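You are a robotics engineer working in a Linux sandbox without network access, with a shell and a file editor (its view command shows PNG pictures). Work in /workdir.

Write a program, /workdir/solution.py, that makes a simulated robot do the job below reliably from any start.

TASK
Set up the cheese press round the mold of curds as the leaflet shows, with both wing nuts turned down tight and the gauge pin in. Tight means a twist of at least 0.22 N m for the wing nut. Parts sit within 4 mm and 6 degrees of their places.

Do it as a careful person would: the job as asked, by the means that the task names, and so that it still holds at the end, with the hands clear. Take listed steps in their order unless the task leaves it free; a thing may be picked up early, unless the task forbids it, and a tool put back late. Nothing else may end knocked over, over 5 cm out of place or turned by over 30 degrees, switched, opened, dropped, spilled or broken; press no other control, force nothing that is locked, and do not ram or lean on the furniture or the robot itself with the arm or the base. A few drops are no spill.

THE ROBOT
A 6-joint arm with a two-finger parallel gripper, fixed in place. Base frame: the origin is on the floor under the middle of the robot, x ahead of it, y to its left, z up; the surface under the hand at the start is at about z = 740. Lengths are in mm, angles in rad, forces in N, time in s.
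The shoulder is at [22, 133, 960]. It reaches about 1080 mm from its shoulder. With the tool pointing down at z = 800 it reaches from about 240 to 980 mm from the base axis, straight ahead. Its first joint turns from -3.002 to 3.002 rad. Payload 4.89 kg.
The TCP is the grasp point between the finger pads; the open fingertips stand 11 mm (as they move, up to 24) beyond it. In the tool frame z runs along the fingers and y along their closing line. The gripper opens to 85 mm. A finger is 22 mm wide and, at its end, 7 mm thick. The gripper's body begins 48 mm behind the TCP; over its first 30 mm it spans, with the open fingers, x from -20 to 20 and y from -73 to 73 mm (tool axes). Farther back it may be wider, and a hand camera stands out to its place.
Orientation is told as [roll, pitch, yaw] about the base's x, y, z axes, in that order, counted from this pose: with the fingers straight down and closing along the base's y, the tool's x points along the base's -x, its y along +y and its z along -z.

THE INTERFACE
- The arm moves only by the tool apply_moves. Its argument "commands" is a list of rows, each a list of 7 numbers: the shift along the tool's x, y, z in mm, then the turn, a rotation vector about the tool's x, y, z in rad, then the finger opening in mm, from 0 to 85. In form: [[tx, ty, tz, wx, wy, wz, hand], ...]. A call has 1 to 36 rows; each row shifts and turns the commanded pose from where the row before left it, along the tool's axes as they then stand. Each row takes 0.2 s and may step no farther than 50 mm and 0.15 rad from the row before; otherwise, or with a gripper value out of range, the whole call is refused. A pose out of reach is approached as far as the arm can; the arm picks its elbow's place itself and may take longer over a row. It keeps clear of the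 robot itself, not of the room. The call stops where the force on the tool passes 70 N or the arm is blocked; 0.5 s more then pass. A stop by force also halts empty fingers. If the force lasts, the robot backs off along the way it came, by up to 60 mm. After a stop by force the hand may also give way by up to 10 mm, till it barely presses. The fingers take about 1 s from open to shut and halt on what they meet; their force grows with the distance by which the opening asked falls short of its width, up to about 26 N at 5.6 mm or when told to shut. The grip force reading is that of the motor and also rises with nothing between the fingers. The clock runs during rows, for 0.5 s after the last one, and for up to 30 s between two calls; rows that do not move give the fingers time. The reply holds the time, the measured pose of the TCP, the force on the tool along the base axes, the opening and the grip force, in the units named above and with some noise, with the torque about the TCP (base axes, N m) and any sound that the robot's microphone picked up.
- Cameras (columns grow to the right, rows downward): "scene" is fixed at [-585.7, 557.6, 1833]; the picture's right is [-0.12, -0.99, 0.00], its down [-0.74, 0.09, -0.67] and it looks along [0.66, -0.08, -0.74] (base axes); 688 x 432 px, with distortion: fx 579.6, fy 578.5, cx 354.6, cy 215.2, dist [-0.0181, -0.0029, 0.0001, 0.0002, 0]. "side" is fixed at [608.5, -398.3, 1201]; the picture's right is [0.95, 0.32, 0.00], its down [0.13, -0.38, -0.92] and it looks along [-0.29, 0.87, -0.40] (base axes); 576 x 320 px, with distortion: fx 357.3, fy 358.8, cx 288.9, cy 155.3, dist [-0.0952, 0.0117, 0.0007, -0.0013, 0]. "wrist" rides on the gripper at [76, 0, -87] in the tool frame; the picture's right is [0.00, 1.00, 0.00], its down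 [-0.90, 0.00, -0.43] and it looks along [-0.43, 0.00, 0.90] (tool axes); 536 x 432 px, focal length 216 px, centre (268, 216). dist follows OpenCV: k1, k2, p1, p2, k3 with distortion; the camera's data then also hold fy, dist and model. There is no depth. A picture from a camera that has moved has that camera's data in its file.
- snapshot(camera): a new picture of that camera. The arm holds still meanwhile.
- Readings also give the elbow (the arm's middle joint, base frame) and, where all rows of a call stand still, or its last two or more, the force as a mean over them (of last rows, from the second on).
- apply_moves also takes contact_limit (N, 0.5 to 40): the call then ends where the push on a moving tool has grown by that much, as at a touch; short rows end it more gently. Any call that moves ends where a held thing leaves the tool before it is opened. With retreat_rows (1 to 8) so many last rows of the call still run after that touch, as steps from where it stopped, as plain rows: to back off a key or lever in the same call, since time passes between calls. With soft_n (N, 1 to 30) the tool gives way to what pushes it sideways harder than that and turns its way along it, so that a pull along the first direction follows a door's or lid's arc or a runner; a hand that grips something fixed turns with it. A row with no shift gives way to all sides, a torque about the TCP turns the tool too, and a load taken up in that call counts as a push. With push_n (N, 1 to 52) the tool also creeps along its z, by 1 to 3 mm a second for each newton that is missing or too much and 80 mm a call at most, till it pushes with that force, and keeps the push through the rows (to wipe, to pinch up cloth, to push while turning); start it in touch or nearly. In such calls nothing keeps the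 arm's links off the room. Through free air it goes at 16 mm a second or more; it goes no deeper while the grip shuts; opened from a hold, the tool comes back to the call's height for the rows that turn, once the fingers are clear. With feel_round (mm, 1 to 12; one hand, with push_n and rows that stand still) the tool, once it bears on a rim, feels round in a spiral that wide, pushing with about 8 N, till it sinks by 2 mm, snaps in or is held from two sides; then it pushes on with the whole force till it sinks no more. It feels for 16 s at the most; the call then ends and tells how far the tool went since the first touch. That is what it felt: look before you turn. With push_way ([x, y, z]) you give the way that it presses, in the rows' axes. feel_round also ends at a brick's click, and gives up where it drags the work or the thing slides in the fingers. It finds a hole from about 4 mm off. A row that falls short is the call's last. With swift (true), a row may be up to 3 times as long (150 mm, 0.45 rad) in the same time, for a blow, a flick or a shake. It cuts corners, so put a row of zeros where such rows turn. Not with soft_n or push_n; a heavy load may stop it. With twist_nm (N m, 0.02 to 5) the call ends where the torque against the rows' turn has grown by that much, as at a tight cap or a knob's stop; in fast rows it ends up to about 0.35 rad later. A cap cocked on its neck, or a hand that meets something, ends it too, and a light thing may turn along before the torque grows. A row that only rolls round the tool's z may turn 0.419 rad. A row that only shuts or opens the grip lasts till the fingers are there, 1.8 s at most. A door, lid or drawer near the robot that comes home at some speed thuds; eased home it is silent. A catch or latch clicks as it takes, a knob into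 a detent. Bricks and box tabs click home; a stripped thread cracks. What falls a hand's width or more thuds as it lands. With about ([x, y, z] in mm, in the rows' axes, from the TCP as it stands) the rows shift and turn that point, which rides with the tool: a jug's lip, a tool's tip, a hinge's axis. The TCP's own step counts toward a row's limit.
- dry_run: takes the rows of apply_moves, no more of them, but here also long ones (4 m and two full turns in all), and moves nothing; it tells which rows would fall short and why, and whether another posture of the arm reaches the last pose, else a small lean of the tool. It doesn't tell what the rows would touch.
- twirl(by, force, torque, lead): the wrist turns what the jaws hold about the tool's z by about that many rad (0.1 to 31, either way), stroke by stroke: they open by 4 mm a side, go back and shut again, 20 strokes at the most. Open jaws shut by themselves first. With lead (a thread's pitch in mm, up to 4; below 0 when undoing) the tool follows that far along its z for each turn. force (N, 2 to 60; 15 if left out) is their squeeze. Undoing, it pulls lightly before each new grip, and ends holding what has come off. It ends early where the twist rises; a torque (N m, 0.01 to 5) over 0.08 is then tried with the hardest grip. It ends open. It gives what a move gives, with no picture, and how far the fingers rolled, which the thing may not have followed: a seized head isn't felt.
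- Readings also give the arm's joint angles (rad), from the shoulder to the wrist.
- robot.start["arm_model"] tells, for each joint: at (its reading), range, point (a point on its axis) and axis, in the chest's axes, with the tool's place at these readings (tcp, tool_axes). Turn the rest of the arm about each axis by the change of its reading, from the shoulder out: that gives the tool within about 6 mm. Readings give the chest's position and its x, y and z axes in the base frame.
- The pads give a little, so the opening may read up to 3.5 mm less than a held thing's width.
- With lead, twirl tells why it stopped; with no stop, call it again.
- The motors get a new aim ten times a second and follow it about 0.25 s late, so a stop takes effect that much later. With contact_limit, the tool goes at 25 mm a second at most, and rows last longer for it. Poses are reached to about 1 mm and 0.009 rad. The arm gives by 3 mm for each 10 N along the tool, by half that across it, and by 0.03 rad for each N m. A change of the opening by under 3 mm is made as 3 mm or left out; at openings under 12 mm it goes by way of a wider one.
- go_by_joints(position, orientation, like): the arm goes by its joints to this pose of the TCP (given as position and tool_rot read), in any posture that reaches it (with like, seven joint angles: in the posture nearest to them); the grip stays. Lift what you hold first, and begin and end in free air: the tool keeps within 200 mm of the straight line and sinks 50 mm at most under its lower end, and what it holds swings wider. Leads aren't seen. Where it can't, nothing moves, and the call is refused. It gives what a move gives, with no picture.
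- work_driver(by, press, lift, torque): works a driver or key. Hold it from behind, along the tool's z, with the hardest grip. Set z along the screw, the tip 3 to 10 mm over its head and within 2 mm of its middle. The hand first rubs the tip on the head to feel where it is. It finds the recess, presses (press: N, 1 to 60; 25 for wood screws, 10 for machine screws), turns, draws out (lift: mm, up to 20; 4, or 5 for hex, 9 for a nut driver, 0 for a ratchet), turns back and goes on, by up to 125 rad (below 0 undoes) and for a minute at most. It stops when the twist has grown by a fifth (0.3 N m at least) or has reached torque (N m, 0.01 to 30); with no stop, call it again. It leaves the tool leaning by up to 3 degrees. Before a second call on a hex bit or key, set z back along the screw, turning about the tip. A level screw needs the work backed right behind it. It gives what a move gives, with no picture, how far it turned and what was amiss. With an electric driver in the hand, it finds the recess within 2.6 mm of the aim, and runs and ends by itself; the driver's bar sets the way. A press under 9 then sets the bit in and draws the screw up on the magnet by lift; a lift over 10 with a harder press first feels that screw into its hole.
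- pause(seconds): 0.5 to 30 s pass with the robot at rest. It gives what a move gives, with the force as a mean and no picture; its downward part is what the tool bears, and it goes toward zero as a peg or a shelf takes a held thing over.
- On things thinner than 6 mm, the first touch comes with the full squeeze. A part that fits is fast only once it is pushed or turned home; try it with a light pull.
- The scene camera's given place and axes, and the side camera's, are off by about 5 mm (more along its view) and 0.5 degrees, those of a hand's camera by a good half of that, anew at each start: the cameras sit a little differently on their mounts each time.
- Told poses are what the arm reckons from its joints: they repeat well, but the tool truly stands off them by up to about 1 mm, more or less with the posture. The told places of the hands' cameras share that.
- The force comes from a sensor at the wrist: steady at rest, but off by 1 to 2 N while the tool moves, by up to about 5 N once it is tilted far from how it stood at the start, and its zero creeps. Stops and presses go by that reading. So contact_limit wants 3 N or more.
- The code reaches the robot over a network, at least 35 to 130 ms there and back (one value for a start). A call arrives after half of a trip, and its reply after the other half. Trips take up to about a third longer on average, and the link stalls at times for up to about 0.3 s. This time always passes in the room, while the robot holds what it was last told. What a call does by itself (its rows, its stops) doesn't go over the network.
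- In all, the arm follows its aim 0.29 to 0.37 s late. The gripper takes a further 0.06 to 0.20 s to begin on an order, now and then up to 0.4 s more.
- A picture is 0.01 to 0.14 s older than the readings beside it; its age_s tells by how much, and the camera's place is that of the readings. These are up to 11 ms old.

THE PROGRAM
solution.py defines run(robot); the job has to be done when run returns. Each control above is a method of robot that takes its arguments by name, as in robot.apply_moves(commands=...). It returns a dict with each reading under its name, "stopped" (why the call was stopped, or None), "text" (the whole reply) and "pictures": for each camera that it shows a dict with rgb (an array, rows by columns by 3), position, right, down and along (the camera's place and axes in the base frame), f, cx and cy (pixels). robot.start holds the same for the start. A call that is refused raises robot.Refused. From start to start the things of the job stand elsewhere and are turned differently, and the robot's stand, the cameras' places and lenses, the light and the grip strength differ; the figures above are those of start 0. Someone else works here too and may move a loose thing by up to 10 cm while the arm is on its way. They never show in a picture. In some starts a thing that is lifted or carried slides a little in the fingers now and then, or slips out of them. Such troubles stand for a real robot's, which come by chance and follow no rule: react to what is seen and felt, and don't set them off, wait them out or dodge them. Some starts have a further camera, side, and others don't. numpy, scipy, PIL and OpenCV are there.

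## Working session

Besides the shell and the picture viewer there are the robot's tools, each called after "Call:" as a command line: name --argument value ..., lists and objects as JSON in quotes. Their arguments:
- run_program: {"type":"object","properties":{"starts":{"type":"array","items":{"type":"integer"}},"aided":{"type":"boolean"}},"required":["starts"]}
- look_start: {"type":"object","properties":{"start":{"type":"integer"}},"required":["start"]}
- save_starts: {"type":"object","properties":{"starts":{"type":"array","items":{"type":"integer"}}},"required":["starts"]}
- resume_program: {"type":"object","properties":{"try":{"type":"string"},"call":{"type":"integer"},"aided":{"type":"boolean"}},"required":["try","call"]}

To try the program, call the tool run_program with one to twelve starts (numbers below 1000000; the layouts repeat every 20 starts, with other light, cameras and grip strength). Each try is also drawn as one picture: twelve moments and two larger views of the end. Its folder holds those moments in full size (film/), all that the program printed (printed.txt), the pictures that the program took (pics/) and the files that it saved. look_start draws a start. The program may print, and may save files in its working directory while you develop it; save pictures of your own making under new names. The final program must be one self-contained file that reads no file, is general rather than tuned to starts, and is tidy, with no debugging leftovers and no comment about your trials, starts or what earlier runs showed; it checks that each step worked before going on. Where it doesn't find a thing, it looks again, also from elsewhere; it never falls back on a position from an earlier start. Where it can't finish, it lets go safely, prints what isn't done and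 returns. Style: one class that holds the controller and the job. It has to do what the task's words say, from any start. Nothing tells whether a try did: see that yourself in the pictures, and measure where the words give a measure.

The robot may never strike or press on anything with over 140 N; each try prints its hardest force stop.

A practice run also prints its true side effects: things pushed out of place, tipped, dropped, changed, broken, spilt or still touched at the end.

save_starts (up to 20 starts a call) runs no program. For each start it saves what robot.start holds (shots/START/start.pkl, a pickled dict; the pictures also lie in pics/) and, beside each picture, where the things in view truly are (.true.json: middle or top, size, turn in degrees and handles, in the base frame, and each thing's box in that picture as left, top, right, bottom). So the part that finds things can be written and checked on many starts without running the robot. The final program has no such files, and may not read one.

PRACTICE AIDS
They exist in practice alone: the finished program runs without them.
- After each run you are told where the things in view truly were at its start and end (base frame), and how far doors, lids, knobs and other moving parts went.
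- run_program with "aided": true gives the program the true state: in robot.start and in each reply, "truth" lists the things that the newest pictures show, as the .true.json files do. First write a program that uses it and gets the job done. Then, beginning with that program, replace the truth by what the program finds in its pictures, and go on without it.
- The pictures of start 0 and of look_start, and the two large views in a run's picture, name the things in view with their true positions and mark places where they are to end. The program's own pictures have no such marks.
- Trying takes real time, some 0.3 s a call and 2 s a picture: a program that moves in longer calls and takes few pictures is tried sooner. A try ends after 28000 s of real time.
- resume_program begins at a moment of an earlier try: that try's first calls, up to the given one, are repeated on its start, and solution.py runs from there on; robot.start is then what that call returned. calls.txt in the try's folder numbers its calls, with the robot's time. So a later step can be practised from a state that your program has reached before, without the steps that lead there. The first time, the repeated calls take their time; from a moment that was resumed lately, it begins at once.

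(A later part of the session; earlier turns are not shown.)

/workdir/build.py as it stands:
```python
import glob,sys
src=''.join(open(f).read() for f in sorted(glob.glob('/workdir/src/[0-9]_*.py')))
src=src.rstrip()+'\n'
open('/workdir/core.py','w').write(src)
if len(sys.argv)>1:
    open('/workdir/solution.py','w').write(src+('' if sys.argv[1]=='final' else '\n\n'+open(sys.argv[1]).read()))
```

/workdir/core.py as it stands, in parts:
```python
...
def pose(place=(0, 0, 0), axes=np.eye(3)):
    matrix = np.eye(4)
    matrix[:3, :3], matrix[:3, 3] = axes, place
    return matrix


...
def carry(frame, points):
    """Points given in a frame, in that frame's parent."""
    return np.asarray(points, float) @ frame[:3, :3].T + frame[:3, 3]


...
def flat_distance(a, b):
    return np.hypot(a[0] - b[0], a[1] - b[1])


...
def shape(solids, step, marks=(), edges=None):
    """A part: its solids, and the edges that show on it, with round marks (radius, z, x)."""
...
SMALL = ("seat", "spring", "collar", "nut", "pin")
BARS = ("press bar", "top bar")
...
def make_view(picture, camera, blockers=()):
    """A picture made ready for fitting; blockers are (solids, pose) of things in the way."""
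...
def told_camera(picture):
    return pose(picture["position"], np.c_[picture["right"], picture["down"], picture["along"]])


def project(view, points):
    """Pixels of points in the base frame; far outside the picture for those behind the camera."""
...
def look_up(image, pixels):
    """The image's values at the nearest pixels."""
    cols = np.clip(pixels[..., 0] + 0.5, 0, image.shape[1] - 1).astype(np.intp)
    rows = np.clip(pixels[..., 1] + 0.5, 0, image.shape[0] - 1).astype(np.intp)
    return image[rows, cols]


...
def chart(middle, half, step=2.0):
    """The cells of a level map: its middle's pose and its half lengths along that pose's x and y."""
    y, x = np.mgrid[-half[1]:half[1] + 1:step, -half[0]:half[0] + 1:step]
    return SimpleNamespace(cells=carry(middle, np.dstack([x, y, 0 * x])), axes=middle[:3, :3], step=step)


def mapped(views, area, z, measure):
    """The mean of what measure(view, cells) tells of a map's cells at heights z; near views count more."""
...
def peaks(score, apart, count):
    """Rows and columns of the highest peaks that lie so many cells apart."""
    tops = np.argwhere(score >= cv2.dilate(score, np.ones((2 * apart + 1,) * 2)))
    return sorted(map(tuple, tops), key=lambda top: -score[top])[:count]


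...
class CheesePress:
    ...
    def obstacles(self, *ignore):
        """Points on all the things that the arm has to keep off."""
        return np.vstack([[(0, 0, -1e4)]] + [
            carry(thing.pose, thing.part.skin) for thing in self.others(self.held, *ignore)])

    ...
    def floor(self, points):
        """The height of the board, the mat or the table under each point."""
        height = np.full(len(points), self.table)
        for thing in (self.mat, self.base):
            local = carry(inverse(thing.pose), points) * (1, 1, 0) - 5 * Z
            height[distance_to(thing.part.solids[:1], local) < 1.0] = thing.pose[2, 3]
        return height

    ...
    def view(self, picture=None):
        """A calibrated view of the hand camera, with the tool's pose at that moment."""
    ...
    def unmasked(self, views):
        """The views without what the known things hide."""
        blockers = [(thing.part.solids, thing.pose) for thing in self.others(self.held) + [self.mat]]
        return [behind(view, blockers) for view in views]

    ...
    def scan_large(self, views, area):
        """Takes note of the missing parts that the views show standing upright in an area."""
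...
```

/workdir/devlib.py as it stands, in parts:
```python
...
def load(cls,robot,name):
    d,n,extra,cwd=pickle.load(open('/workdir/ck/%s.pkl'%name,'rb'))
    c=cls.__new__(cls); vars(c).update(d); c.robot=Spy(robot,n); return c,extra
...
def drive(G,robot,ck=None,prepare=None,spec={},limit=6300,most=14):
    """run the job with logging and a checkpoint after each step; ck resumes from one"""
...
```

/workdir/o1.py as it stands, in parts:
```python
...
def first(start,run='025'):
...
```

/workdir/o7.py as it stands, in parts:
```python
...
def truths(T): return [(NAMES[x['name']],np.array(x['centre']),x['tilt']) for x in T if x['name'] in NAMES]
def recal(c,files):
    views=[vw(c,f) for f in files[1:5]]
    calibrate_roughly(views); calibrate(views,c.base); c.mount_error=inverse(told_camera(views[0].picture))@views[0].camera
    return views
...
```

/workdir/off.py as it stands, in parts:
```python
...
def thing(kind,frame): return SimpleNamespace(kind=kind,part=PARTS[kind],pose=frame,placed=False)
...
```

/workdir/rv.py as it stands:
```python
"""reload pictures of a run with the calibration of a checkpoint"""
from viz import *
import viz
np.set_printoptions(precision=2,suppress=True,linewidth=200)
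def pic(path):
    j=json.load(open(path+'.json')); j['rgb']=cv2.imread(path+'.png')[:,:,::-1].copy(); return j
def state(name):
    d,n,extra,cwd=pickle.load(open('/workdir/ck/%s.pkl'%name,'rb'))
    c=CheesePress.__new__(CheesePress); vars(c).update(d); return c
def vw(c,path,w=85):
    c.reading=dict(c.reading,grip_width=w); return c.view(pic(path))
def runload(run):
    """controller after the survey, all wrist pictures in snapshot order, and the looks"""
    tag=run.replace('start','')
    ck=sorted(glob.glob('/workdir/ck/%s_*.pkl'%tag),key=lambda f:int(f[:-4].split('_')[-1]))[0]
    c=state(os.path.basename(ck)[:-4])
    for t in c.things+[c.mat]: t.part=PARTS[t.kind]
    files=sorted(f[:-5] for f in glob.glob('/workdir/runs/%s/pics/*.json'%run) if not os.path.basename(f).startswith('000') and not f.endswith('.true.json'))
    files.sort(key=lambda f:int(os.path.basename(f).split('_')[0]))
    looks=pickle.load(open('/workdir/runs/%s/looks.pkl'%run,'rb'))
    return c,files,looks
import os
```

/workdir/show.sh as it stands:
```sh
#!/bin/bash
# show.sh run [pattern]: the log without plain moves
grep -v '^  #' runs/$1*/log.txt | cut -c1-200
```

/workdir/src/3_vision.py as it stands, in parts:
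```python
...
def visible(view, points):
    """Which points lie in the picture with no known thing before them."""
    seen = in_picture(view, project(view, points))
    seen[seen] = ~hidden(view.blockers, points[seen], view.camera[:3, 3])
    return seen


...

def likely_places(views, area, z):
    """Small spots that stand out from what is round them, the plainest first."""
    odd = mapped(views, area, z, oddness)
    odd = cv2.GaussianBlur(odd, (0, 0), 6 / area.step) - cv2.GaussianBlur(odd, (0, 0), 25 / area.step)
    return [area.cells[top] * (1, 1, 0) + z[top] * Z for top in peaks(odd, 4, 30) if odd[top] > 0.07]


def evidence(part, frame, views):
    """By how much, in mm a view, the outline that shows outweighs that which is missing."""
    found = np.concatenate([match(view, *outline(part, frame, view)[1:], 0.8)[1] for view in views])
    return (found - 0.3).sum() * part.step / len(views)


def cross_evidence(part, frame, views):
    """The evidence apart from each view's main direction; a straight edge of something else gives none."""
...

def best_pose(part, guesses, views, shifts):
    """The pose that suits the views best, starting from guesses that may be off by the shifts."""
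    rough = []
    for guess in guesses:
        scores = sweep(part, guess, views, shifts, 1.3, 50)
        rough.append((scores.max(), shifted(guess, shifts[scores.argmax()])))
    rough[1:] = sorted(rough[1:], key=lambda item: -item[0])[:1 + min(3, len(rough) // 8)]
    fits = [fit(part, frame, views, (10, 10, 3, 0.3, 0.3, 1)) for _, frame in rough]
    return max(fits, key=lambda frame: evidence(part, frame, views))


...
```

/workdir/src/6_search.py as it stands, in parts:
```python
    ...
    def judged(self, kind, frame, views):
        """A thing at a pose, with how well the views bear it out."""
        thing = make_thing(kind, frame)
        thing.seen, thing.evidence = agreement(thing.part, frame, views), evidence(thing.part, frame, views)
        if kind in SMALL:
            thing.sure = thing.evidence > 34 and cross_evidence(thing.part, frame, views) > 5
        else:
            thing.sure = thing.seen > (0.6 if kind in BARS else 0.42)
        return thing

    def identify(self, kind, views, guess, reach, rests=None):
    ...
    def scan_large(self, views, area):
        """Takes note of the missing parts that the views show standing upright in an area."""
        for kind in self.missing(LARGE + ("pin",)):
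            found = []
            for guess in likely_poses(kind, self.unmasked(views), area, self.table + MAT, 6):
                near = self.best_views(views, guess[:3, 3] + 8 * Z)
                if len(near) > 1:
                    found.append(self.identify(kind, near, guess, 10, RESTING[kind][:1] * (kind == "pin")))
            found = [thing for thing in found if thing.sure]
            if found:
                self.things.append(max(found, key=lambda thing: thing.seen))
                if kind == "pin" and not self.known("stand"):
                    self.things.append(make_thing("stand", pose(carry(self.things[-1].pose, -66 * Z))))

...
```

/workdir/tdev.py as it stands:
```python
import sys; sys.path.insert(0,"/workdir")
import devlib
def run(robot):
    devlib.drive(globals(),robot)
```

View /workdir/pics/m3.png

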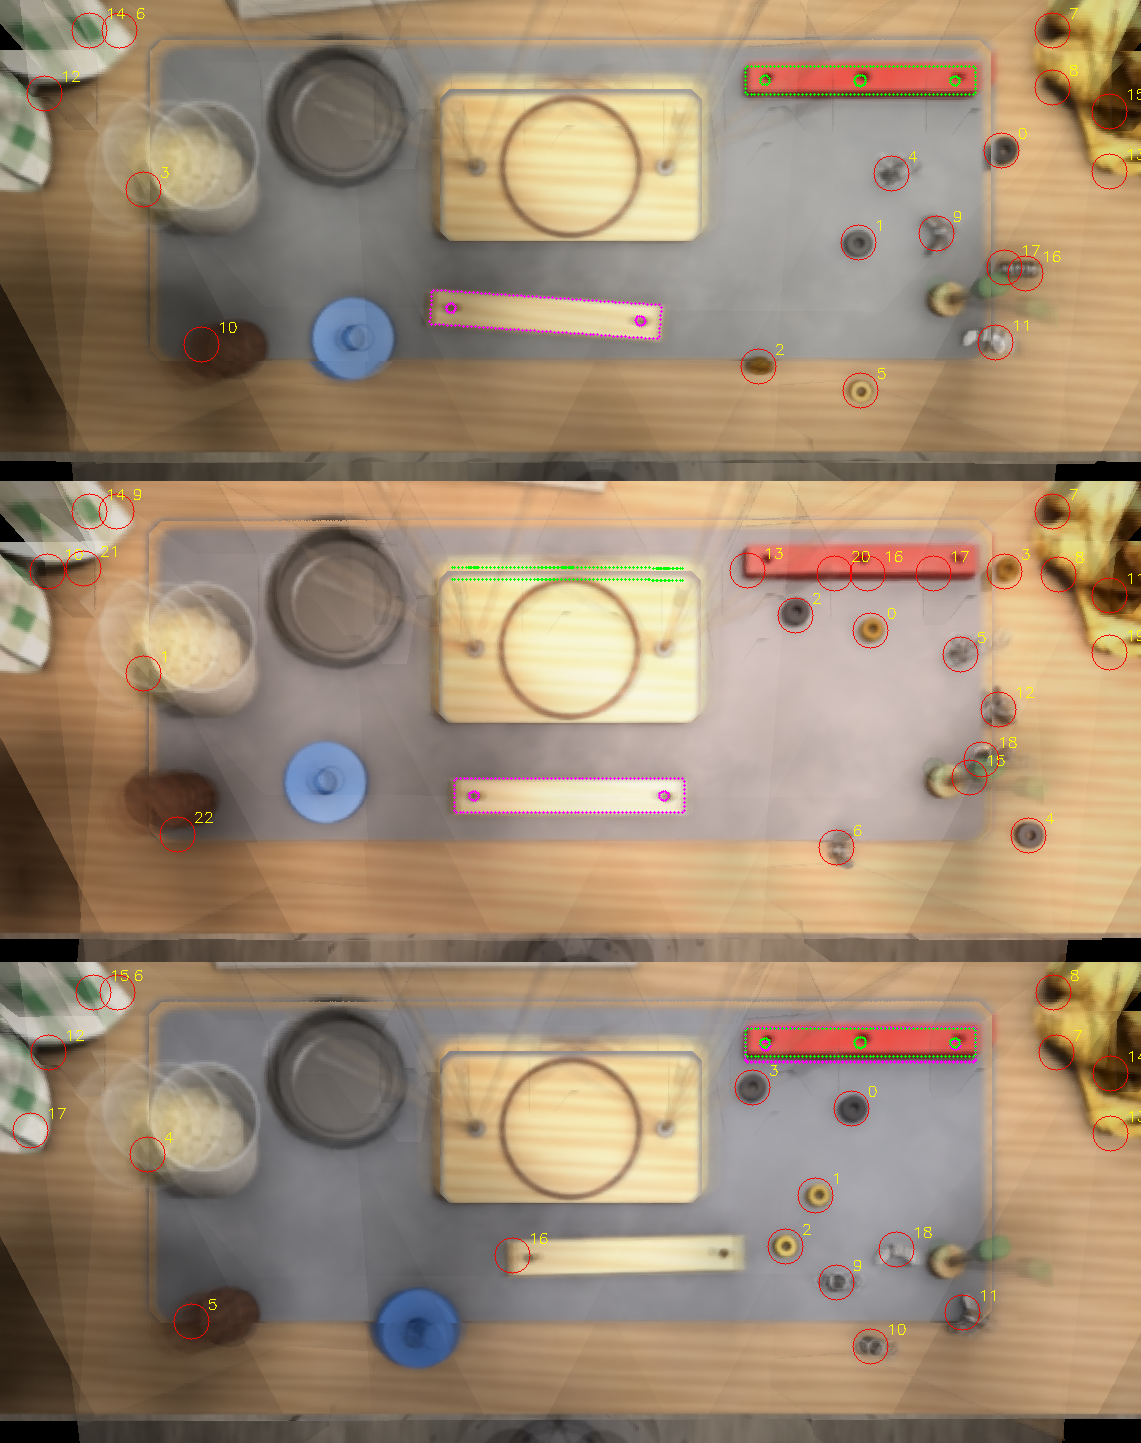

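```bash
cd /workdir && cat > o13.py <<'E'
from o7 import *
# bar colours in the scene pictures of all layouts
for n in range(20):
    d=pickle.load(open('shots/%d/start.pkl'%n,'rb')); p=d['pictures']['scene']; v=make_view(p,told_camera(p)); out=[]
    for k,c,t in truths(json.load(open('shots/%d/all.json'%n))):
        if k in BARS:
            col=look_up(v.rgb,project(v,c+6*Z)); out.append('%s %.2f'%(k[:3],col[0]/col[1]))
    print(n,sorted(out),end=' | ')
print()
for run in sys.argv[1:]:
    c,files,looks=runload(run); views=recal(c,files)
    c.things=[t for t in c.things if t.kind in('base','leaflet')]
    T=truths(json.load(open('shots/%d/all.json'%(int(run.split('start')[1])%20))))
    def near(p):
        d=[flat_distance(p,t[1]) for t in T]; i=np.argmin(d); return '%s'%(T[i][0][:3]) if d[i]<16 else '-'
    vs=[vw(c,files[i]) for l in looks if l['by'] in('survey','overview') for i in l['shots']][:5]
    area=chart(c.mat.pose@pose(-40*Y),(540,210),3.0); V=views+vs
    c.scan_large(V,area)
    z=c.floor(area.cells.reshape(-1,3)).reshape(area.cells.shape[:2])+6
    odd=mapped(c.unmasked(V),area,z,oddness)
    for w,k in ((25,1),(25,2),(35,2.5)):
        o=cv2.GaussianBlur(odd,(0,0),2)-k*cv2.GaussianBlur(odd,(0,0),w/3)
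        L=[(area.cells[t]*(1,1,0)+z[t]*Z,o[t]) for t in peaks(o,4,40)]
        print(run,w,k,' '.join('%s%.0f'%(near(p),100*s) for p,s in L if np.linalg.norm(c.obstacles()-p,axis=1).min()>9 and s>0.02)[:170])
E
python3 o13.py 027_start26 026_start27 026_start29 027_start38
```

```text
0 ['pre 1.19', 'top 1.24'] | 1 ['pre 1.07', 'top 2.83'] | 2 ['pre 1.08', 'top 3.61'] | 3 ['pre 1.07', 'top 2.79'] | 4 ['pre 1.09', 'top 1.15'] | 5 ['pre 1.04', 'top 2.76'] | 6 ['pre 1.01', 'top 2.76'] | 7 ['pre 1.26', 'top 2.85'] | 8 ['pre 1.17', 'top 2.76'] | 9 ['pre 1.13', 'top 2.82'] | 10 ['pre 1.05', 'top 2.72'] | 11 ['pre 1.05', 'top 2.91'] | 12 ['pre 1.03', 'top 2.54'] | 13 ['pre 1.02', 'top 2.41'] | 14 ['pre 1.10', 'top 2.83'] | 15 ['pre 1.10', 'top 2.61'] | 16 ['pre 1.00', 'top 2.55'] | 17 ['pre 1.21', 'top 3.12'] | 18 ['pre 1.00', 'top 1.61'] | 19 ['pre 0.99', 'top 2.27'] | 
027_start26 25 1 sea44 sea42 col40 -35 spr34 col29 -28 -28 -28 nut28 -26 nut25 -20 -19 -18 -16 spr12 spr12 -12 -12 -11 -11
027_start26 25 2 sea31 sea30 col28 spr26 col19 -19 nut17 -13 nut12 -9 -4 -4
027_start26 35 2.5 sea33 sea32 col30 spr27 -22 col19 nut15 -11 nut11 -9
026_start27 25 1 col47 -36 sea34 col32 sea32 spr32 nut30 -29 -27 -22 -21 -20 nut20 -18 -18 -16 -16 -16 spr16 -16 -15 -14 -13 -12 -10
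026_start27 25 2 col36 spr22 sea22 sea21 -20 nut19 col16 -7 -7 nut7 -5 -4 -4 -3 -3 -2
026_start27 35 2.5 col37 -23 sea23 spr22 sea21 nut20 col12 nut6 -6 -4 -3
026_start29 25 1 sea48 col40 col37 sea35 -34 -31 -31 -28 -28 spr28 spr27 nut24 -21 -18 -18 -15 -14 -13 nut12 -12
026_start29 25 2 sea37 col30 col25 sea24 -18 -18 spr18 spr16 -10 nut10 -4 -2 nut2
026_start29 35 2.5 sea42 col31 sea26 col25 -21 -18 spr15 spr15 nut10 -10
027_start38 25 1 sea42 sea36 -34 spr34 col31 -30 -28 -27 col27 nut27 -22 spr22 -19 -17 -17 -15 nut15 -11 -9 -9
027_start38 25 2 sea27 spr26 sea26 col19 -18 col16 nut15 spr12 -11 -4 -4 -3 nut2
027_start38 35 2.5 sea29 spr28 sea28 -21 col18 col15 nut14 spr13 -10
```

```bash
cd /workdir && python3 - <<'E'
p='src/6_search.py'; s=open(p).read()
s=s.replace("""        if kind in SMALL:
            thing.sure = thing.evidence > 34 and cross_evidence(thing.part, frame, views) > 5
        else:
            thing.sure = thing.seen > (0.6 if kind in BARS else 0.42)
        return thing
""","""        if kind in SMALL + BARS:
            thing.sure = thing.evidence > 34 and cross_evidence(thing.part, frame, views) > 5
        else:
            thing.sure = thing.seen > 0.42
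        if kind in BARS:
            thing.sure = thing.sure and thing.seen > 0.55 and is_red(frame, views) == (kind == "top bar")
        return thing
""")
s=s.replace("self.things.append(max(found, key=lambda thing: thing.seen))","self.things.append(max(found, key=lambda thing: thing.evidence))")
open(p,'w').write(s)
p='src/3_vision.py'; s=open(p).read()
s=s.replace("""def best_pose(""",'''def is_red(frame, views):
    """Whether a bar is red rather than of plain wood."""
    points = carry(frame, np.linspace(-80 * X, 80 * X, 8))
    red, green, _ = sum(look_up(view.rgb, project(view, points[visible(view, points)])).sum(0) for view in views)
    return red > 1.55 * green


def best_pose(''')
s=s.replace("- cv2.GaussianBlur(odd, (0, 0), 25 / area.step)","- 1.5 * cv2.GaussianBlur(odd, (0, 0), 25 / area.step)").replace("if odd[top] > 0.07]","if odd[top] > 0.03]")
open(p,'w').write(s)
E
python3 build.py tdev.py; (python3 o7.py 027_start26 027_start28 027_start37 027_start38 >/tmp/a.txt & python3 o7.py 026_start20 026_start21 026_start27 026_start29 > /tmp/b.txt; wait); cat /tmp/a.txt /tmp/b.txt | awk 'NR%4==1||NR%4==2'
```

```text
027_start26 [('dis', 'dis0', 0.59), ('mol', 'mol0', 0.79), ('fol', 'fol0', 0.71), ('pre', 'pre0', 0.86), ('top', 'top0', 0.85), ('pus', 'pus0', 0.79), ('pin', 'pin0', 0.66)] 5.3
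     sea0 sea0 col52 spr0 - col0 nut90 - - nut90 - - - - - 0.2
027_start28 [('dis', 'dis0', 0.59), ('mol', 'mol0', 0.78), ('fol', 'fol0', 0.69), ('pre', 'pre0', 0.87), ('top', 'top0', 0.83), ('pus', 'pus23', 0.76), ('pin', 'pin0', 0.59)] 4.7
     sea0 col0 col0 sea50 - spr0 nut90 spr90 - - nut90 - - - - - 0.2
027_start37 [('dis', 'dis0', 0.61), ('mol', 'mol0', 0.73), ('fol', 'fol0', 0.73), ('pre', 'pre0', 0.86), ('top', 'top0', 0.9), ('pus', 'pus19', 0.77), ('pin', 'pin0', 0.62)] 4.8
     col0 spr0 nut143 col0 - - spr90 sea0 sea90 - - - nut0 - - - - 0.2
027_start38 [('dis', 'dis0', 0.57), ('mol', 'mol0', 0.78), ('fol', 'fol0', 0.7), ('pre', 'pre0', 0.82), ('top', 'top0', 0.82), ('pus', 'pus0', 0.75), ('pin', 'pin0', 0.62)] 4.6
     sea44 sea0 spr0 - col90 col0 nut90 - spr0 - - - - - nut83 0.2
026_start20 [('dis', 'dis0', 0.62), ('mol', 'mol0', 0.77), ('fol', 'fol0', 0.69), ('pre', 'pre0', 0.82), ('top', 'top0', 0.9), ('pus', 'pus0', 0.8), ('pin', 'pin0', 0.6)] 4.6
     col0 sea0 sea0 spr90 col0 - nut90 nut82 spr0 - - - - - - - - 0.2
026_start21 [('dis', 'dis0', 0.59), ('mol', 'mol0', 0.77), ('fol', 'fol14', 0.71), ('pre', 'pre0', 0.85), ('top', 'top0', 0.84), ('pus', 'pus24', 0.73), ('pin', 'pin0', 0.62)] 5.4
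     col0 col0 sea0 sea52 - spr0 - nut90 nut89 - - spr0 - - - - 0.2
026_start27 [('dis', 'dis0', 0.6), ('mol', 'mol0', 0.77), ('fol', 'fol0', 0.66), ('pre', 'pre0', 0.79), ('top', 'top0', 0.85), ('pus', 'pus0', 0.75), ('pin', 'pin0', 0.66)] 5.2
     col0 sea0 - spr0 sea0 col0 nut89 - - nut139 - - - - - - 0.3
026_start29 [('dis', 'dis0', 0.6), ('mol', 'mol0', 0.81), ('fol', 'fol16', 0.67), ('pre', 'pre0', 0.8), ('top', 'top0', 0.85), ('pus', 'pus0', 0.81), ('pin', 'pin0', 0.67)] 4.6
     sea0 col0 col0 sea0 - - spr0 spr0 - nut90 - - - - nut90 0.2
```

```bash
cd /workdir && python3 - <<'E'
p='src/3_vision.py'; s=open(p).read()
a=s.index('def likely_places'); b=s.index('def evidence')
s=s[:a]+'''def likely_places(views, area, z):
    """Small spots that stand out from what is round them; those in a quiet neighbourhood come first."""
    odd = mapped(views, area, z, oddness)
    spot, around = (cv2.GaussianBlur(odd, (0, 0), size / area.step) for size in (6, 25))
    tops = [top for top in peaks(spot - around, 4, 30) if spot[top] > around[top] + 0.07]
    return [area.cells[top] * (1, 1, 0) + z[top] * Z for top in sorted(tops, key=lambda top: 2 * around[top] - spot[top])]


'''+s[b:]
open(p,'w').write(s)
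E
python3 build.py tdev.py; (python3 o7.py 027_start26 027_start38 >/tmp/a.txt & python3 o7.py 026_start27 026_start29 > /tmp/b.txt; wait); cat /tmp/a.txt /tmp/b.txt | awk 'NR%4==2'
cat > tdev.py <<'E'
import sys; sys.path.insert(0,"/workdir")
import devlib
def run(robot):
    devlib.drive(globals(),robot,limit=5400,most=12)
E
python3 build.py tdev.py
```

```text
     sea0 sea0 col52 spr0 col0 - nut90 - nut90 - - - - spr90 - - spr90 - 0.2
     sea44 spr0 sea0 col90 - col0 nut90 spr0 - - - - nut83 - - - - - 0.2
     col0 sea0 spr0 sea0 - nut89 col0 - nut139 - - - - - - - spr0 - - - 0.1
     sea0 col0 col0 sea0 - spr0 - spr0 - nut90 - - nut90 - - - - - 0.2
```

```bash
cd /workdir && head -60 mock.py; python3 -m pyflakes core.py 2>&1 | head
```

```text
"""kinematic stand-in for the robot, for turning the nuts"""
from core import *
import devlib,pickle
class Mock:
    class Refused(Exception): pass
    def __init__(s,c): s.c=c; s.T=c.tool(); s.j=c.joints(); s.w=85; s.t=0; s.turn={}; s.lag=0; s.n=0
    def apply_moves(s,commands,twist_nm=None,contact_limit=None):
        assert 1<=len(commands)<=36; stop=None; s.n+=1; M=M0=getattr(s,'M',0)
        for r in commands:
            r=np.array(r); only=not r[:5].any()
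            assert np.linalg.norm(r[:3])<=50 and np.linalg.norm(r[3:6])<=(0.419 if not r[3:5].any() else 0.15),r
            if abs(max(r[6],16.6)-s.w)>1 and not r[:6].any(): s.t+=0.5
            s.w=max(r[6],16.6); s.T=s.T@pose(r[:3],turn(r[3:6])); s.j=arm_joints(s.c.arm,s.T,s.j); s.t+=.2
            assert abs(s.j[5])<3.054
            if s.w<17:
                k=round(s.T[0,3]/50); s.turn[k]=s.turn.get(k,0)+r[5]; a=s.turn[k]-10*np.pi
                M=0.03 if a<-7 else 0.2 if a<0.54 else 0.2+11*(a-0.54)
                if twist_nm and M-M0>twist_nm: stop='twist'; s.turn[k]-=0.04; M=0.1; break
            else: M=0
        s.t+=.65; s.M=M
        R=s.T[:3,:3]@DOWN.T; y,p,r=Rotation.from_matrix(R).as_euler('ZYX'); J=np.zeros(7); J[s.c.turning]=s.j
        return {'position':s.T[:3,3].copy(),'tool_rot':[r,p,y],'joint angles':J,'torque':[0,0,M],'ft_force':[0,0,0],'grip_width':s.w,'stopped':stop}
d=pickle.load(open('ck/021_637.pkl','rb'))[0]; c=CheesePress.__new__(CheesePress); vars(c).update(d); c.robot=Mock(c)
for n in c.known('nut'): n.turned=0; n.stiff=n.tight=False
while any(not n.tight for n in c.known('nut')):
    c.advance(); print([round(n.turned,2) for n in c.known('nut')],round(c.robot.t),c.robot.n,c.robot.M)
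python3.13: No module named pyflakes
```

Call:
run_program --starts '[22,46,57,24]' --aided true

```text
start 22: the program ran to its end; ended at 932 s after 517 calls; force stops 0; side effects: none; picture: runs/028_start22/film.png
truly, at the start (base frame, mm): cheese press base middle [573.0, 582.0, 853.0], turned 133.0 degrees; whey dish middle [406.0, 760.0, 763.0], turned -45.0 degrees; curd mold middle [265.0, 803.0, 784.0], turned -45.0 degrees; follower disc middle [293.0, 654.0, 766.0], turned -45.0 degrees; pusher block middle [179.0, 679.0, 771.0], turned -32.0 degrees; press bar middle [374.0, 492.0, 760.0], turned -18.0 degrees; top bar middle [802.0, 421.0, 758.0], turned -45.0 degrees; spring seat middle [626.0, 173.0, 744.0], turned 2.0 degrees; press spring middle [781.0, 365.0, 768.0], turned -108.0 degrees; brass collar middle [780.0, 274.0, 756.0], turned -148.0 degrees; spring seat middle [589.0, 308.0, 756.0], turned -68.0 degrees; press spring middle [542.0, 292.0, 768.0], turned 157.0 degrees; brass collar middle [621.0, 233.0, 756.0], turned 60.0 degrees; gauge pin middle [707.0, 205.0, 792.0], turned -45.0 degrees; wing nut middle [663.0, 304.0, 760.0], turned 31.0 degrees; wing nut middle [694.0, 447.0, 760.0], turned -142.0 degrees
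truly, at the end (base frame, mm): cheese press base middle [573.0, 582.0, 853.0], turned 133.0 degrees; whey dish middle [573.0, 581.0, 790.0], turned -119.0 degrees; curd mold middle [574.0, 581.0, 815.0], turned -97.0 degrees; follower disc middle [573.0, 580.0, 837.0], turned -73.0 degrees; pusher block middle [573.0, 580.0, 851.0], turned -49.0 degrees; press bar middle [574.0, 582.0, 878.0], turned -47.0 degrees; top bar middle [573.0, 582.0, 932.0], turned -47.0 degrees; spring seat middle [509.0, 651.0, 890.0], turned 88.0 degrees; press spring middle [637.0, 511.0, 910.0], turned -90.0 degrees; brass collar middle [790.0, 285.0, 756.0], turned -149.0 degrees; spring seat middle [638.0, 513.0, 890.0], turned -47.0 degrees; press spring middle [509.0, 652.0, 910.0], turned -174.0 degrees; brass collar middle [564.0, 315.0, 756.0], turned 74.0 degrees; gauge pin middle [707.0, 205.0, 792.0], turned -45.0 degrees; wing nut middle [665.0, 305.0, 760.0], turned 31.0 degrees; wing nut middle [693.0, 446.0, 761.0], turned -142.0 degrees
<string>:1: RuntimeWarning: invalid value encountered in arccos
Not finished, as the collar can't be brought to its place. Not in place: collar, collar, nut, nut, pin. The wing nuts are not tight.
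real 2973 s, cpu 82 s, setbacks ["the collar can't be brought to its place", "the collar can't be brought to its place", "the collar can't be brought to its place", "the collar can't be brought to its place", "the collar can't be brought to its place", "the collar can't be brought to its place", "the collar can't be brought to its place", "the collar can't be brought to its place"]

start 46: the program ran to its end; ended at 1041 s after 592 calls; force stops 0; side effects: none; picture: runs/028_start46/film.png
truly, at the start (base frame, mm): cheese press base middle [431.0, 530.0, 853.0], turned -45.0 degrees; whey dish middle [300.0, 725.0, 763.0], turned -45.0 degrees; curd mold middle [159.0, 767.0, 784.0], turned -45.0 degrees; follower disc middle [155.0, 562.0, 766.0], turned 155.0 degrees; pusher block middle [66.0, 637.0, 771.0], turned -40.0 degrees; press bar middle [308.0, 442.0, 760.0], turned -49.0 degrees; top bar middle [696.0, 386.0, 758.0], turned -45.0 degrees; spring seat middle [580.0, 272.0, 756.0], turned 5.0 degrees; press spring middle [673.0, 141.0, 749.0], turned 44.0 degrees; brass collar middle [476.0, 165.0, 744.0], turned 173.0 degrees; spring seat middle [749.0, 234.0, 744.0], turned -63.0 degrees; press spring middle [649.0, 297.0, 768.0], turned -19.0 degrees; brass collar middle [423.0, 255.0, 751.0], turned -15.0 degrees; gauge pin middle [601.0, 170.0, 792.0], turned -45.0 degrees; wing nut middle [640.0, 221.0, 760.0], turned -127.0 degrees; wing nut middle [601.0, 113.0, 760.0], turned -58.0 degrees
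truly, at the end (base frame, mm): cheese press base middle [431.0, 530.0, 853.0], turned -45.0 degrees; whey dish middle [433.0, 530.0, 790.0], turned -13.0 degrees; curd mold middle [432.0, 529.0, 815.0], turned -99.0 degrees; follower disc middle [431.0, 530.0, 837.0], turned 115.0 degrees; pusher block middle [430.0, 529.0, 851.0], turned -24.0 degrees; press bar middle [431.0, 531.0, 878.0], turned -45.0 degrees; top bar middle [431.0, 531.0, 932.0], turned -45.0 degrees; spring seat middle [364.0, 598.0, 890.0], turned 12.0 degrees; press spring middle [364.0, 596.0, 910.0], turned 150.0 degrees; brass collar middle [513.0, 223.0, 756.0], turned -123.0 degrees; spring seat middle [498.0, 463.0, 890.0], turned -30.0 degrees; press spring middle [497.0, 463.0, 910.0], turned -12.0 degrees; brass collar middle [456.0, 308.0, 756.0], turned -7.0 degrees; gauge pin middle [601.0, 170.0, 792.0], turned -45.0 degrees; wing nut middle [642.0, 223.0, 760.0], turned -127.0 degrees; wing nut middle [600.0, 114.0, 761.0], turned -58.0 degrees
Not finished, as the collar can't be brought to its place. Not in place: collar, collar, nut, nut, pin. The wing nuts are not tight.
real 3131 s, cpu 77 s, setbacks ['stopped in row 6: the held thing left the tool; the commande', 'stopped in row 4: the held thing left the tool; the commande', 'something is in the way of the fingers', "the collar can't be brought to its place", 'something is in the way of the fingers', "the collar can't be brought to its place", "the collar can't be brought to its place", "the collar can't be brought to its place", "the collar can't be brought to its place", "the collar can't be brought to its place"]

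start 57: the program ran to its end; ended at 1102 s after 659 calls; force stops 0; side effects: none; picture: runs/028_start57/film.png
truly, at the start (base frame, mm): cheese press base middle [414.0, 583.0, 853.0], turned -46.0 degrees; whey dish middle [265.0, 760.0, 763.0], turned -45.0 degrees; curd mold middle [154.0, 871.0, 784.0], turned -129.0 degrees; follower disc middle [160.0, 624.0, 766.0], turned 145.0 degrees; pusher block middle [-28.0, 690.0, 766.0], turned -92.0 degrees; press bar middle [327.0, 425.0, 760.0], turned 134.0 degrees; top bar middle [661.0, 421.0, 758.0], turned -45.0 degrees; spring seat middle [525.0, 235.0, 756.0], turned 105.0 degrees; press spring middle [409.0, 241.0, 749.0], turned 134.0 degrees; brass collar middle [638.0, 262.0, 756.0], turned 170.0 degrees; spring seat middle [396.0, 277.0, 753.0], turned -43.0 degrees; press spring middle [559.0, 416.0, 768.0], turned 138.0 degrees; brass collar middle [438.0, 332.0, 756.0], turned -171.0 degrees; gauge pin middle [566.0, 205.0, 792.0], turned -45.0 degrees; wing nut middle [714.0, 273.0, 750.0], turned 69.0 degrees; wing nut middle [456.0, 216.0, 750.0], turned 118.0 degrees
truly, at the end (base frame, mm): cheese press base middle [414.0, 584.0, 853.0], turned -46.0 degrees; whey dish middle [414.0, 584.0, 790.0], turned -28.0 degrees; curd mold middle [413.0, 584.0, 815.0], turned -140.0 degrees; follower disc middle [413.0, 585.0, 837.0], turned 152.0 degrees; pusher block middle [413.0, 586.0, 851.0], turned -105.0 degrees; press bar middle [413.0, 584.0, 878.0], turned 134.0 degrees; top bar middle [413.0, 584.0, 932.0], turned -46.0 degrees; spring seat middle [480.0, 516.0, 890.0], turned 127.0 degrees; press spring middle [346.0, 651.0, 910.0], turned 105.0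 degrees; brass collar middle [607.0, 301.0, 756.0], turned 168.0 degrees; spring seat middle [347.0, 651.0, 890.0], turned -63.0 degrees; press spring middle [481.0, 516.0, 910.0], turned 156.0 degrees; brass collar middle [481.0, 516.0, 942.0], turned -158.0 degrees; gauge pin middle [566.0, 205.0, 792.0], turned -45.0 degrees; wing nut middle [456.0, 216.0, 750.0], turned 118.0 degrees; yellow t-shirt middle [854.0, 222.0, 772.0], its own corners (two of the hem, then the upper outer ends) [[913.0, 169.0, 741.0], [856.0, 214.0, 741.0], [889.0, 326.0, 741.0], [838.0, 129.0, 741.0]], the middle of its top edge [811.0, 297.0, 745.0], 20% lying open
CUT OFF at collar
real 3472 s, cpu 87 s, setbacks ['no free way for the arm', 'something is in the way of the fingers', 'something is in the way of the fingers', 'something is in the way of the fingers', "the collar can't be brought to its place", "the collar can't be brought to its place", "the collar can't be brought to its place", "the collar can't be brought to its place", "the collar can't be brought to its place", "the collar can't be brought to its place", "the collar can't be brought to its place", "the collar can't be brought to its place"]

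start 24: the program ran to its end; ended at 974 s after 543 calls; force stops 0; side effects: none; picture: runs/028_start24/film.png
truly, at the start (base frame, mm): cheese press base middle [396.0, 566.0, 853.0], turned -45.0 degrees; whey dish middle [265.0, 760.0, 763.0], turned -45.0 degrees; curd mold middle [124.0, 803.0, 784.0], turned -45.0 degrees; follower disc middle [147.0, 612.0, 766.0], turned 30.0 degrees; pusher block middle [-32.0, 744.0, 769.0], turned -171.0 degrees; press bar middle [290.0, 460.0, 760.0], turned -45.0 degrees; top bar middle [661.0, 421.0, 758.0], turned -45.0 degrees; spring seat middle [571.0, 320.0, 756.0], turned 178.0 degrees; press spring middle [491.0, 155.0, 756.0], turned -31.0 degrees; brass collar middle [618.0, 204.0, 756.0], turned -154.0 degrees; spring seat middle [428.0, 230.0, 744.0], turned 41.0 degrees; press spring middle [633.0, 257.0, 768.0], turned 166.0 degrees; brass collar middle [545.0, 264.0, 756.0], turned -121.0 degrees; gauge pin middle [566.0, 205.0, 792.0], turned -45.0 degrees; wing nut middle [619.0, 349.0, 760.0], turned 175.0 degrees; wing nut middle [580.0, 161.0, 760.0], turned -58.0 degrees
truly, at the end (base frame, mm): cheese press base middle [396.0, 566.0, 853.0], turned -45.0 degrees; whey dish middle [396.0, 566.0, 790.0], turned -17.0 degrees; curd mold middle [395.0, 566.0, 815.0], turned -57.0 degrees; follower disc middle [395.0, 566.0, 837.0], turned 8.0 degrees; pusher block middle [394.0, 566.0, 851.0], turned 167.0 degrees; press bar middle [397.0, 565.0, 878.0], turned -45.0 degrees; top bar middle [395.0, 566.0, 932.0], turned -45.0 degrees; spring seat middle [329.0, 633.0, 890.0], turned -174.0 degrees; press spring middle [329.0, 632.0, 910.0], turned 75.0 degrees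; brass collar middle [420.0, 316.0, 756.0], turned -128.0 degrees; spring seat middle [463.0, 499.0, 890.0], turned 71.0 degrees; press spring middle [463.0, 498.0, 910.0], turned -145.0 degrees; brass collar middle [520.0, 301.0, 756.0], turned -166.0 degrees; gauge pin middle [566.0, 205.0, 792.0], turned -45.0 degrees; wing nut middle [619.0, 349.0, 760.0], turned 175.0 degrees; wing nut middle [580.0, 161.0, 760.0], turned -58.0 degrees
Not finished, as the collar can't be brought to its place. Not in place: collar, collar, nut, nut, pin. The wing nuts are not tight.
real 3060 s, cpu 100 s, setbacks ['the spring is no longer where it was', "the collar can't be brought to its place", "the collar can't be brought to its place", "the collar can't be brought to its place", "the collar can't be brought to its place", "the collar can't be brought to its place", "the collar can't be brought to its place", "the collar can't be brought to its place", "the collar can't be brought to its place"]
```

```bash
cd /workdir && ./show.sh 028_start22 | cut -c1-190 | head -130
```

```text
#13 calibrate_camera 740.72 [573.38 581.06 778.72] [ 0.96  1.1  -2.39] (0.80 0.81 0.76 0.71)
#29 scan [363. -60.] (seat spring nut)
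#35 scan [ 334. -238.] (spring nut)
#41 scan [-435.  -80.] (spring nut)
#47 scan [184.  -3.] (spring)
#53 scan [ 192. -222.] ()
#53 survey [-11.69 -72.62 -26.01] () ((dish err[-0.1 -1.9  0.7] T0 ev384 t0) (mold err[ 0.2 -1.8  1.2] T0 ev339 t0) (follower err[ 1.  -0.8  1.2] T0 ev229 tnan) (press bar err[-0.1 -1.5  0.7
#53 advance dish 129.00 317.46 40.69
#59 find dish 0.61 468.10 [406.16 759.49 763.71] axis 1.00 err[ 0.2 -0.5  0.7] T0
#64 reach 9.54 9.63 False [-0.17 -0.31 -0.32]
#66 pick dish z [-0.  0. -1.] seen 0.65 w 4 2.50 grip [-0.42 63.5  22.61]
#66 take dish 40 True 0.01
#68 study_grip dish True 0.41 0.62 [ 0.61 -0.51  0.07] [0.07 0.15 3.82] [ 0.44  0.42 -0.  ]
#70 study_grip dish False 0.63 0.63 [0.02 0.04 0.  ] [ 0.02  0.03 -0.02] [ 0.17 -0.01 -0.  ]
#70 shows_press True 807.85
#72 study_grip dish False 0.68 0.68 [ 0.16 -0.26  0.02] [ 0.15 -0.21  0.15] [-0.    0.47  0.  ]
#72 shows_press True 57.49
#72 study_slot 0.64 [[ 0.87  0.67 -0.03]]
#72 aim dish 0.00 [ 0.01  0.01 -1.  ]
#77 tap [571. 518.] 7 -1.50 (-0.21 [0.15 0.36])
#83 check dish 0.68 0.46 [-1.15 -1.8  -0.65] [ 0.64 -0.97 11.67] err[ 0.1 -0.1  0.4] T0
#83 advance dish 181.80 504.04 44.01
#89 find mold 0.67 330.12 [264.81 801.97 785.21] axis 1.00 err[-0.2 -1.   1.2] T0
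#94 reach 44.45 44.45 False [ 0.02 -0.19  0.02]
#96 pick mold z [ 0.  0. -1.] seen 0.61 w 4 4.50 grip [-0.06 43.5  36.84]
#96 take mold 40 True 0.00
#98 study_grip mold False 0.62 0.67 [ 0.14 -0.88  0.17] [-0.2  -0.42  1.35] [-0.02 -0.26 -0.  ]
#98 shows_press True 1197.96
#100 study_grip mold False 0.63 0.71 [ 0.29 -0.86  0.2 ] [-0.06 -0.36  1.35] [ 0.08 -0.16 -0.  ]
#100 shows_press True 660.39
#100 study_slot 0.56 [[ 0.07 -0.22 -0.  ]]
#100 aim mold 0.00 [ 0.  0. -1.]
#104 tap [583. 539.] 7 -1.50 (0.32 [0.   0.05])
#110 check mold 0.72 0.62 [ 0.12  0.27 -0.49] [ 0.45 -0.38 37.  ] err[-0.6 -0.5  0.7] T0
#110 advance mold 226.90 663.10 46.74
#116 find follower 0.63 160.53 [293.07 653.26 767.21] axis 1.00 err[ 0.1 -0.7  1.2] T0
#122 reach 12.36 11.25 False [-0.06 -0.5   0.56]
#124 pick follower z [-0.  0. -1.] seen 0.61 w 25 26.00 grip [-0.44  0.   22.06]
#124 take follower 40 True 0.00
#126 study_grip follower False 0.56 0.63 [-0.44 -0.06  0.07] [-0.79 -0.05  1.86] [ 0.12 -1.88 -0.  ]
#126 shows_press True 1503.94
#128 study_grip follower False 0.60 0.65 [-0.47  0.    0.06] [-0.82 -0.    1.57] [ 0.12 -1.42 -0.  ]
#128 shows_press True 960.38
#128 study_slot 0.66 [[ 0.05  0.26 -0.  ]]
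#128 aim follower 0.00 [-0.  0. -1.]
#133 tap [573. 581.] 29 -1.50 (0.87 [0.31 0.27])
#139 check follower 0.65 0.39 [ 0.56 -1.13 -0.66] [ 1.12 -0.21 58.7 ] err[-0.  -0.9  0.4] T0
#139 advance follower 272.40 794.75 49.21
#145 find pusher 0.64 95.78 [179.24 678.26 771.71] axis 1.00 err[ 0.2 -0.7  0.7] T0
#151 reach 23.46 20.59 False [ 0.54 -0.43 -0.54]
#153 pick pusher z [-0.  0. -1.] seen 0.62 w 54 53.50 grip [-0.42 -0.   22.25]
#153 take pusher 40 True 0.00
#155 study_grip pusher True 0.57 0.81 [-0.61 -0.08  0.06] [-1.38 -0.11  2.09] [ 0.17 -0.25  0.  ]
#157 study_grip pusher False 0.79 0.79 [0.08 0.02 0.  ] [ 0.1   0.02 -0.02] [0.11 0.07 0.  ]
#157 shows_press True 1739.85
#159 study_grip pusher False 0.72 0.72 [ 0.12  0.12 -0.02] [ 0.25  0.12 -0.22] [-0.12  0.2  -0.  ]
#159 shows_press True 1151.80
#159 study_slot 0.54 [[-0.56  0.49 -0.  ]]
#159 aim pusher 0.00 [-0.   -0.01 -1.  ]
#162 tap [572. 580.] 23 -1.50 (-1.06 [-0.5  -0.44])
#168 check pusher 0.65 0.54 [-0.71 -1.43  0.19] [ 0.46 -1.69 73.  ] err[-0.5 -0.4  0.7] T0
#168 advance pusher 317.10 922.69 51.51
#174 find press bar 0.86 450.86 [373.86 490.76 760.71] axis 1.00 err[-0.1 -1.2  0.7] T0
#179 reach 3.53 1.89 False [-0.24 -0.08 -0.29]
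#181 pick press bar z [ 0. -0. -1.] seen 0.81 w 34 34.00 grip [-0.27 -0.   17.43]
#181 take press bar 20 True 0.06
#183 study_grip press bar False 0.65 0.72 [ 0.87 -0.08  0.06] [ 1.12 -0.07  1.53] [-0.04 -0.25  0.09]
#183 shows_press True 553.50
#183 study_slot 0.41 [[ 0.4   0.27 -0.  ] [-0.1   0.18 -0.  ]]
#183 aim press bar 0.00 [-0.01  0.01 -1.  ]
#188 tap [574. 581.] 88 -1.50 (2.01 [-0.6   1.25])
#192 tap [574. 582.] 6.01 -1.50 (-0.09 [ 0.72 -0.51])
#198 check press bar 0.83 0.73 [ 0.49  0.46 -0.89] [ -0.07   0.93 100.  ] err[ 0.  -0.2  0.7] T0
#198 advance press bar 374.60 1106.71 53.90
#204 find seat 0.75 79.60 [589.03 307.03 756.71] axis 1.00 err[ 0.  -1.   0.7] T0
#212 reach 1.75 0.58 True [ 0.85 -0.4  -0.95]
#214 pick seat z [-0. -0. -1.] seen 0.62 w 25.60 26.00 grip [ 0.64 -0.   20.09]
#214 take seat 40 True 0.01
#216 study_grip seat False 0.66 0.66 [-0.3   0.01  0.02] [-0.87 -0.    0.83] [0.03 0.14 0.  ]
#216 shows_press True 1573.36
#216 study_slot 0.61 [[ 0.26  0.5  -0.  ]]
#216 aim seat 3.00 [-0.  0. -1.]
#220 tap [639. 512.] 72 3.00 (66.08 [-0.36  0.31])
#225 tap [638. 513.] 70.08 3.00 (3.18 [-0.18 -0.53])
#231 check seat 0.65 0.57 [ 0.13 -0.25 -0.16] [ 95.08   0.45 112.  ] err[-0.6 -0.3  0.7] T0
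#231 advance seat 431.60 1245.75 56.98
#237 find seat 0.77 83.38 [626.53 172.18 744.72] axis 1.00 err[ 0.5 -0.8  0.7] T0
#245 reach 1.75 0.58 True [ 0.26 -0.06 -1.06]
#247 pick seat z [-0. -0. -1.] seen 0.60 w 25.60 25.20 grip [-0.05 -0.   20.08]
#247 take seat 40 True 0.03
#249 study_grip seat False 0.48 0.48 [-0.17 -0.11 -0.  ] [-0.25 -0.21  0.09] [-0.14  0.1  -0.  ]
#249 shows_press True 1140.95
#249 study_slot 0.67 [[-0.73  0.54  0.  ]]
#249 aim seat 3.00 [ 0.01 -0.01 -1.  ]
#254 tap [508. 651.] 72 3.00 (2.50 [1.01 0.62])
#260 check seat 0.72 0.62 [ 0.42 -0.66 -0.67] [-95.12  -0.31 112.  ] err[ 0.4 -0.5  0.7] T0
#260 advance seat 487.50 1401.22 59.58
#266 find spring 0.58 114.57 [780.39 364.27 768.71] axis 1.00 err[-0.6 -0.7  0.7] T0
#272 reach 13.57 12.90 False [-0.32  0.75  0.47]
#274 pick spring z [-0. -0. -1.] seen 0.53 w 17 18.00 grip [ 0.17 -0.   22.26]
#274 take spring 40 True 0.01
#276 study_grip spring False 0.57 0.54 [-0.55 -0.02  0.02] [-1.74 -0.08  7.91] [  0.27 -10.38   0.02]
#276 shows_press True 1690.52
#276 study_slot 0.58 [[-0.73 -0.15 -0.  ]]
#276 aim spring 0.00 [-0.01 -0.   -1.  ]
#281 tap [637. 511.] 64 -1.50 (-0.51 [ 0.28 -0.17])
#287 check spring 0.49 0.34 [-0.86 -0.94  0.67] [ 94.72  -1.9  132.  ] err[-0.5 -0.6  0.7] T0
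#287 advance spring 534.00 1538.22 63.01
#293 find spring 0.58 111.37 [542.43 291.65 768.71] axis 1.00 err[ 0.4 -0.3  0.7] T0
#298 reach 13.59 12.91 False [-0.07  0.26 -0.01]
#300 pick spring z [ 0. -0. -1.] seen 0.44 w 17 17.50 grip [ 0.14  0.   21.78]
#300 take spring 40 True 0.00
#302 study_grip spring False 0.55 0.54 [ 0.11 -0.1   0.02] [-0.82 -0.17  7.39] [ -0.07 -10.93  -0.01]
#302 shows_press True 1914.66
#302 study_slot 0.56 [[-0.59 -0.23 -0.  ]]
#302 aim spring 0.00 [-0.01  0.   -1.  ]
#307 tap [508. 651.] 64 -1.50 (-0.31 [-0.01  0.3 ])
#313 check spring 0.48 0.34 [ 0.3   0.28 -0.24] [-95.23  -0.18 132.  ] err[-0.6 -1.3  0.7] T0
#313 advance spring 577.10 1681.01 65.86
#319 find top bar 0.86 483.95 [802.15 420.19 758.71] axis 1.00 err[ 0.2 -0.8  0.7] T0
#326 reach 2.16 0.87 True [ 0.35  0.02 -1.41]
#328 pick top bar z [-0.  0. -1.] seen 0.82 w 28 28.00 grip [ 0.22 -0.   17.87]
#328 take top bar 20 True 0.06
#330 study_grip top bar False 0.68 0.73 [ 1.1  -0.06  0.07] [ 1.16 -0.06  1.31] [-0.03 -0.29  0.  ]
#330 shows_press True 555.67
#330 study_slot 0.64 [[ 0.63  0.37 -0.  ] [ 0.2   0.14  0.  ]]
#330 aim top bar 0.00 [-0.01  0.01 -1.  ]
#335 tap [575. 580.] 32 -1.50 (-0.14 [-0.19 -0.01])
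#341 check top bar 0.80 0.45 [-0.48 -0.06 -1.17] [ -0.18   0.08 154.  ] err[ 0.3 -0.7  0.7] T0
#341 advance top bar 626.80 1891.36 67.85
```

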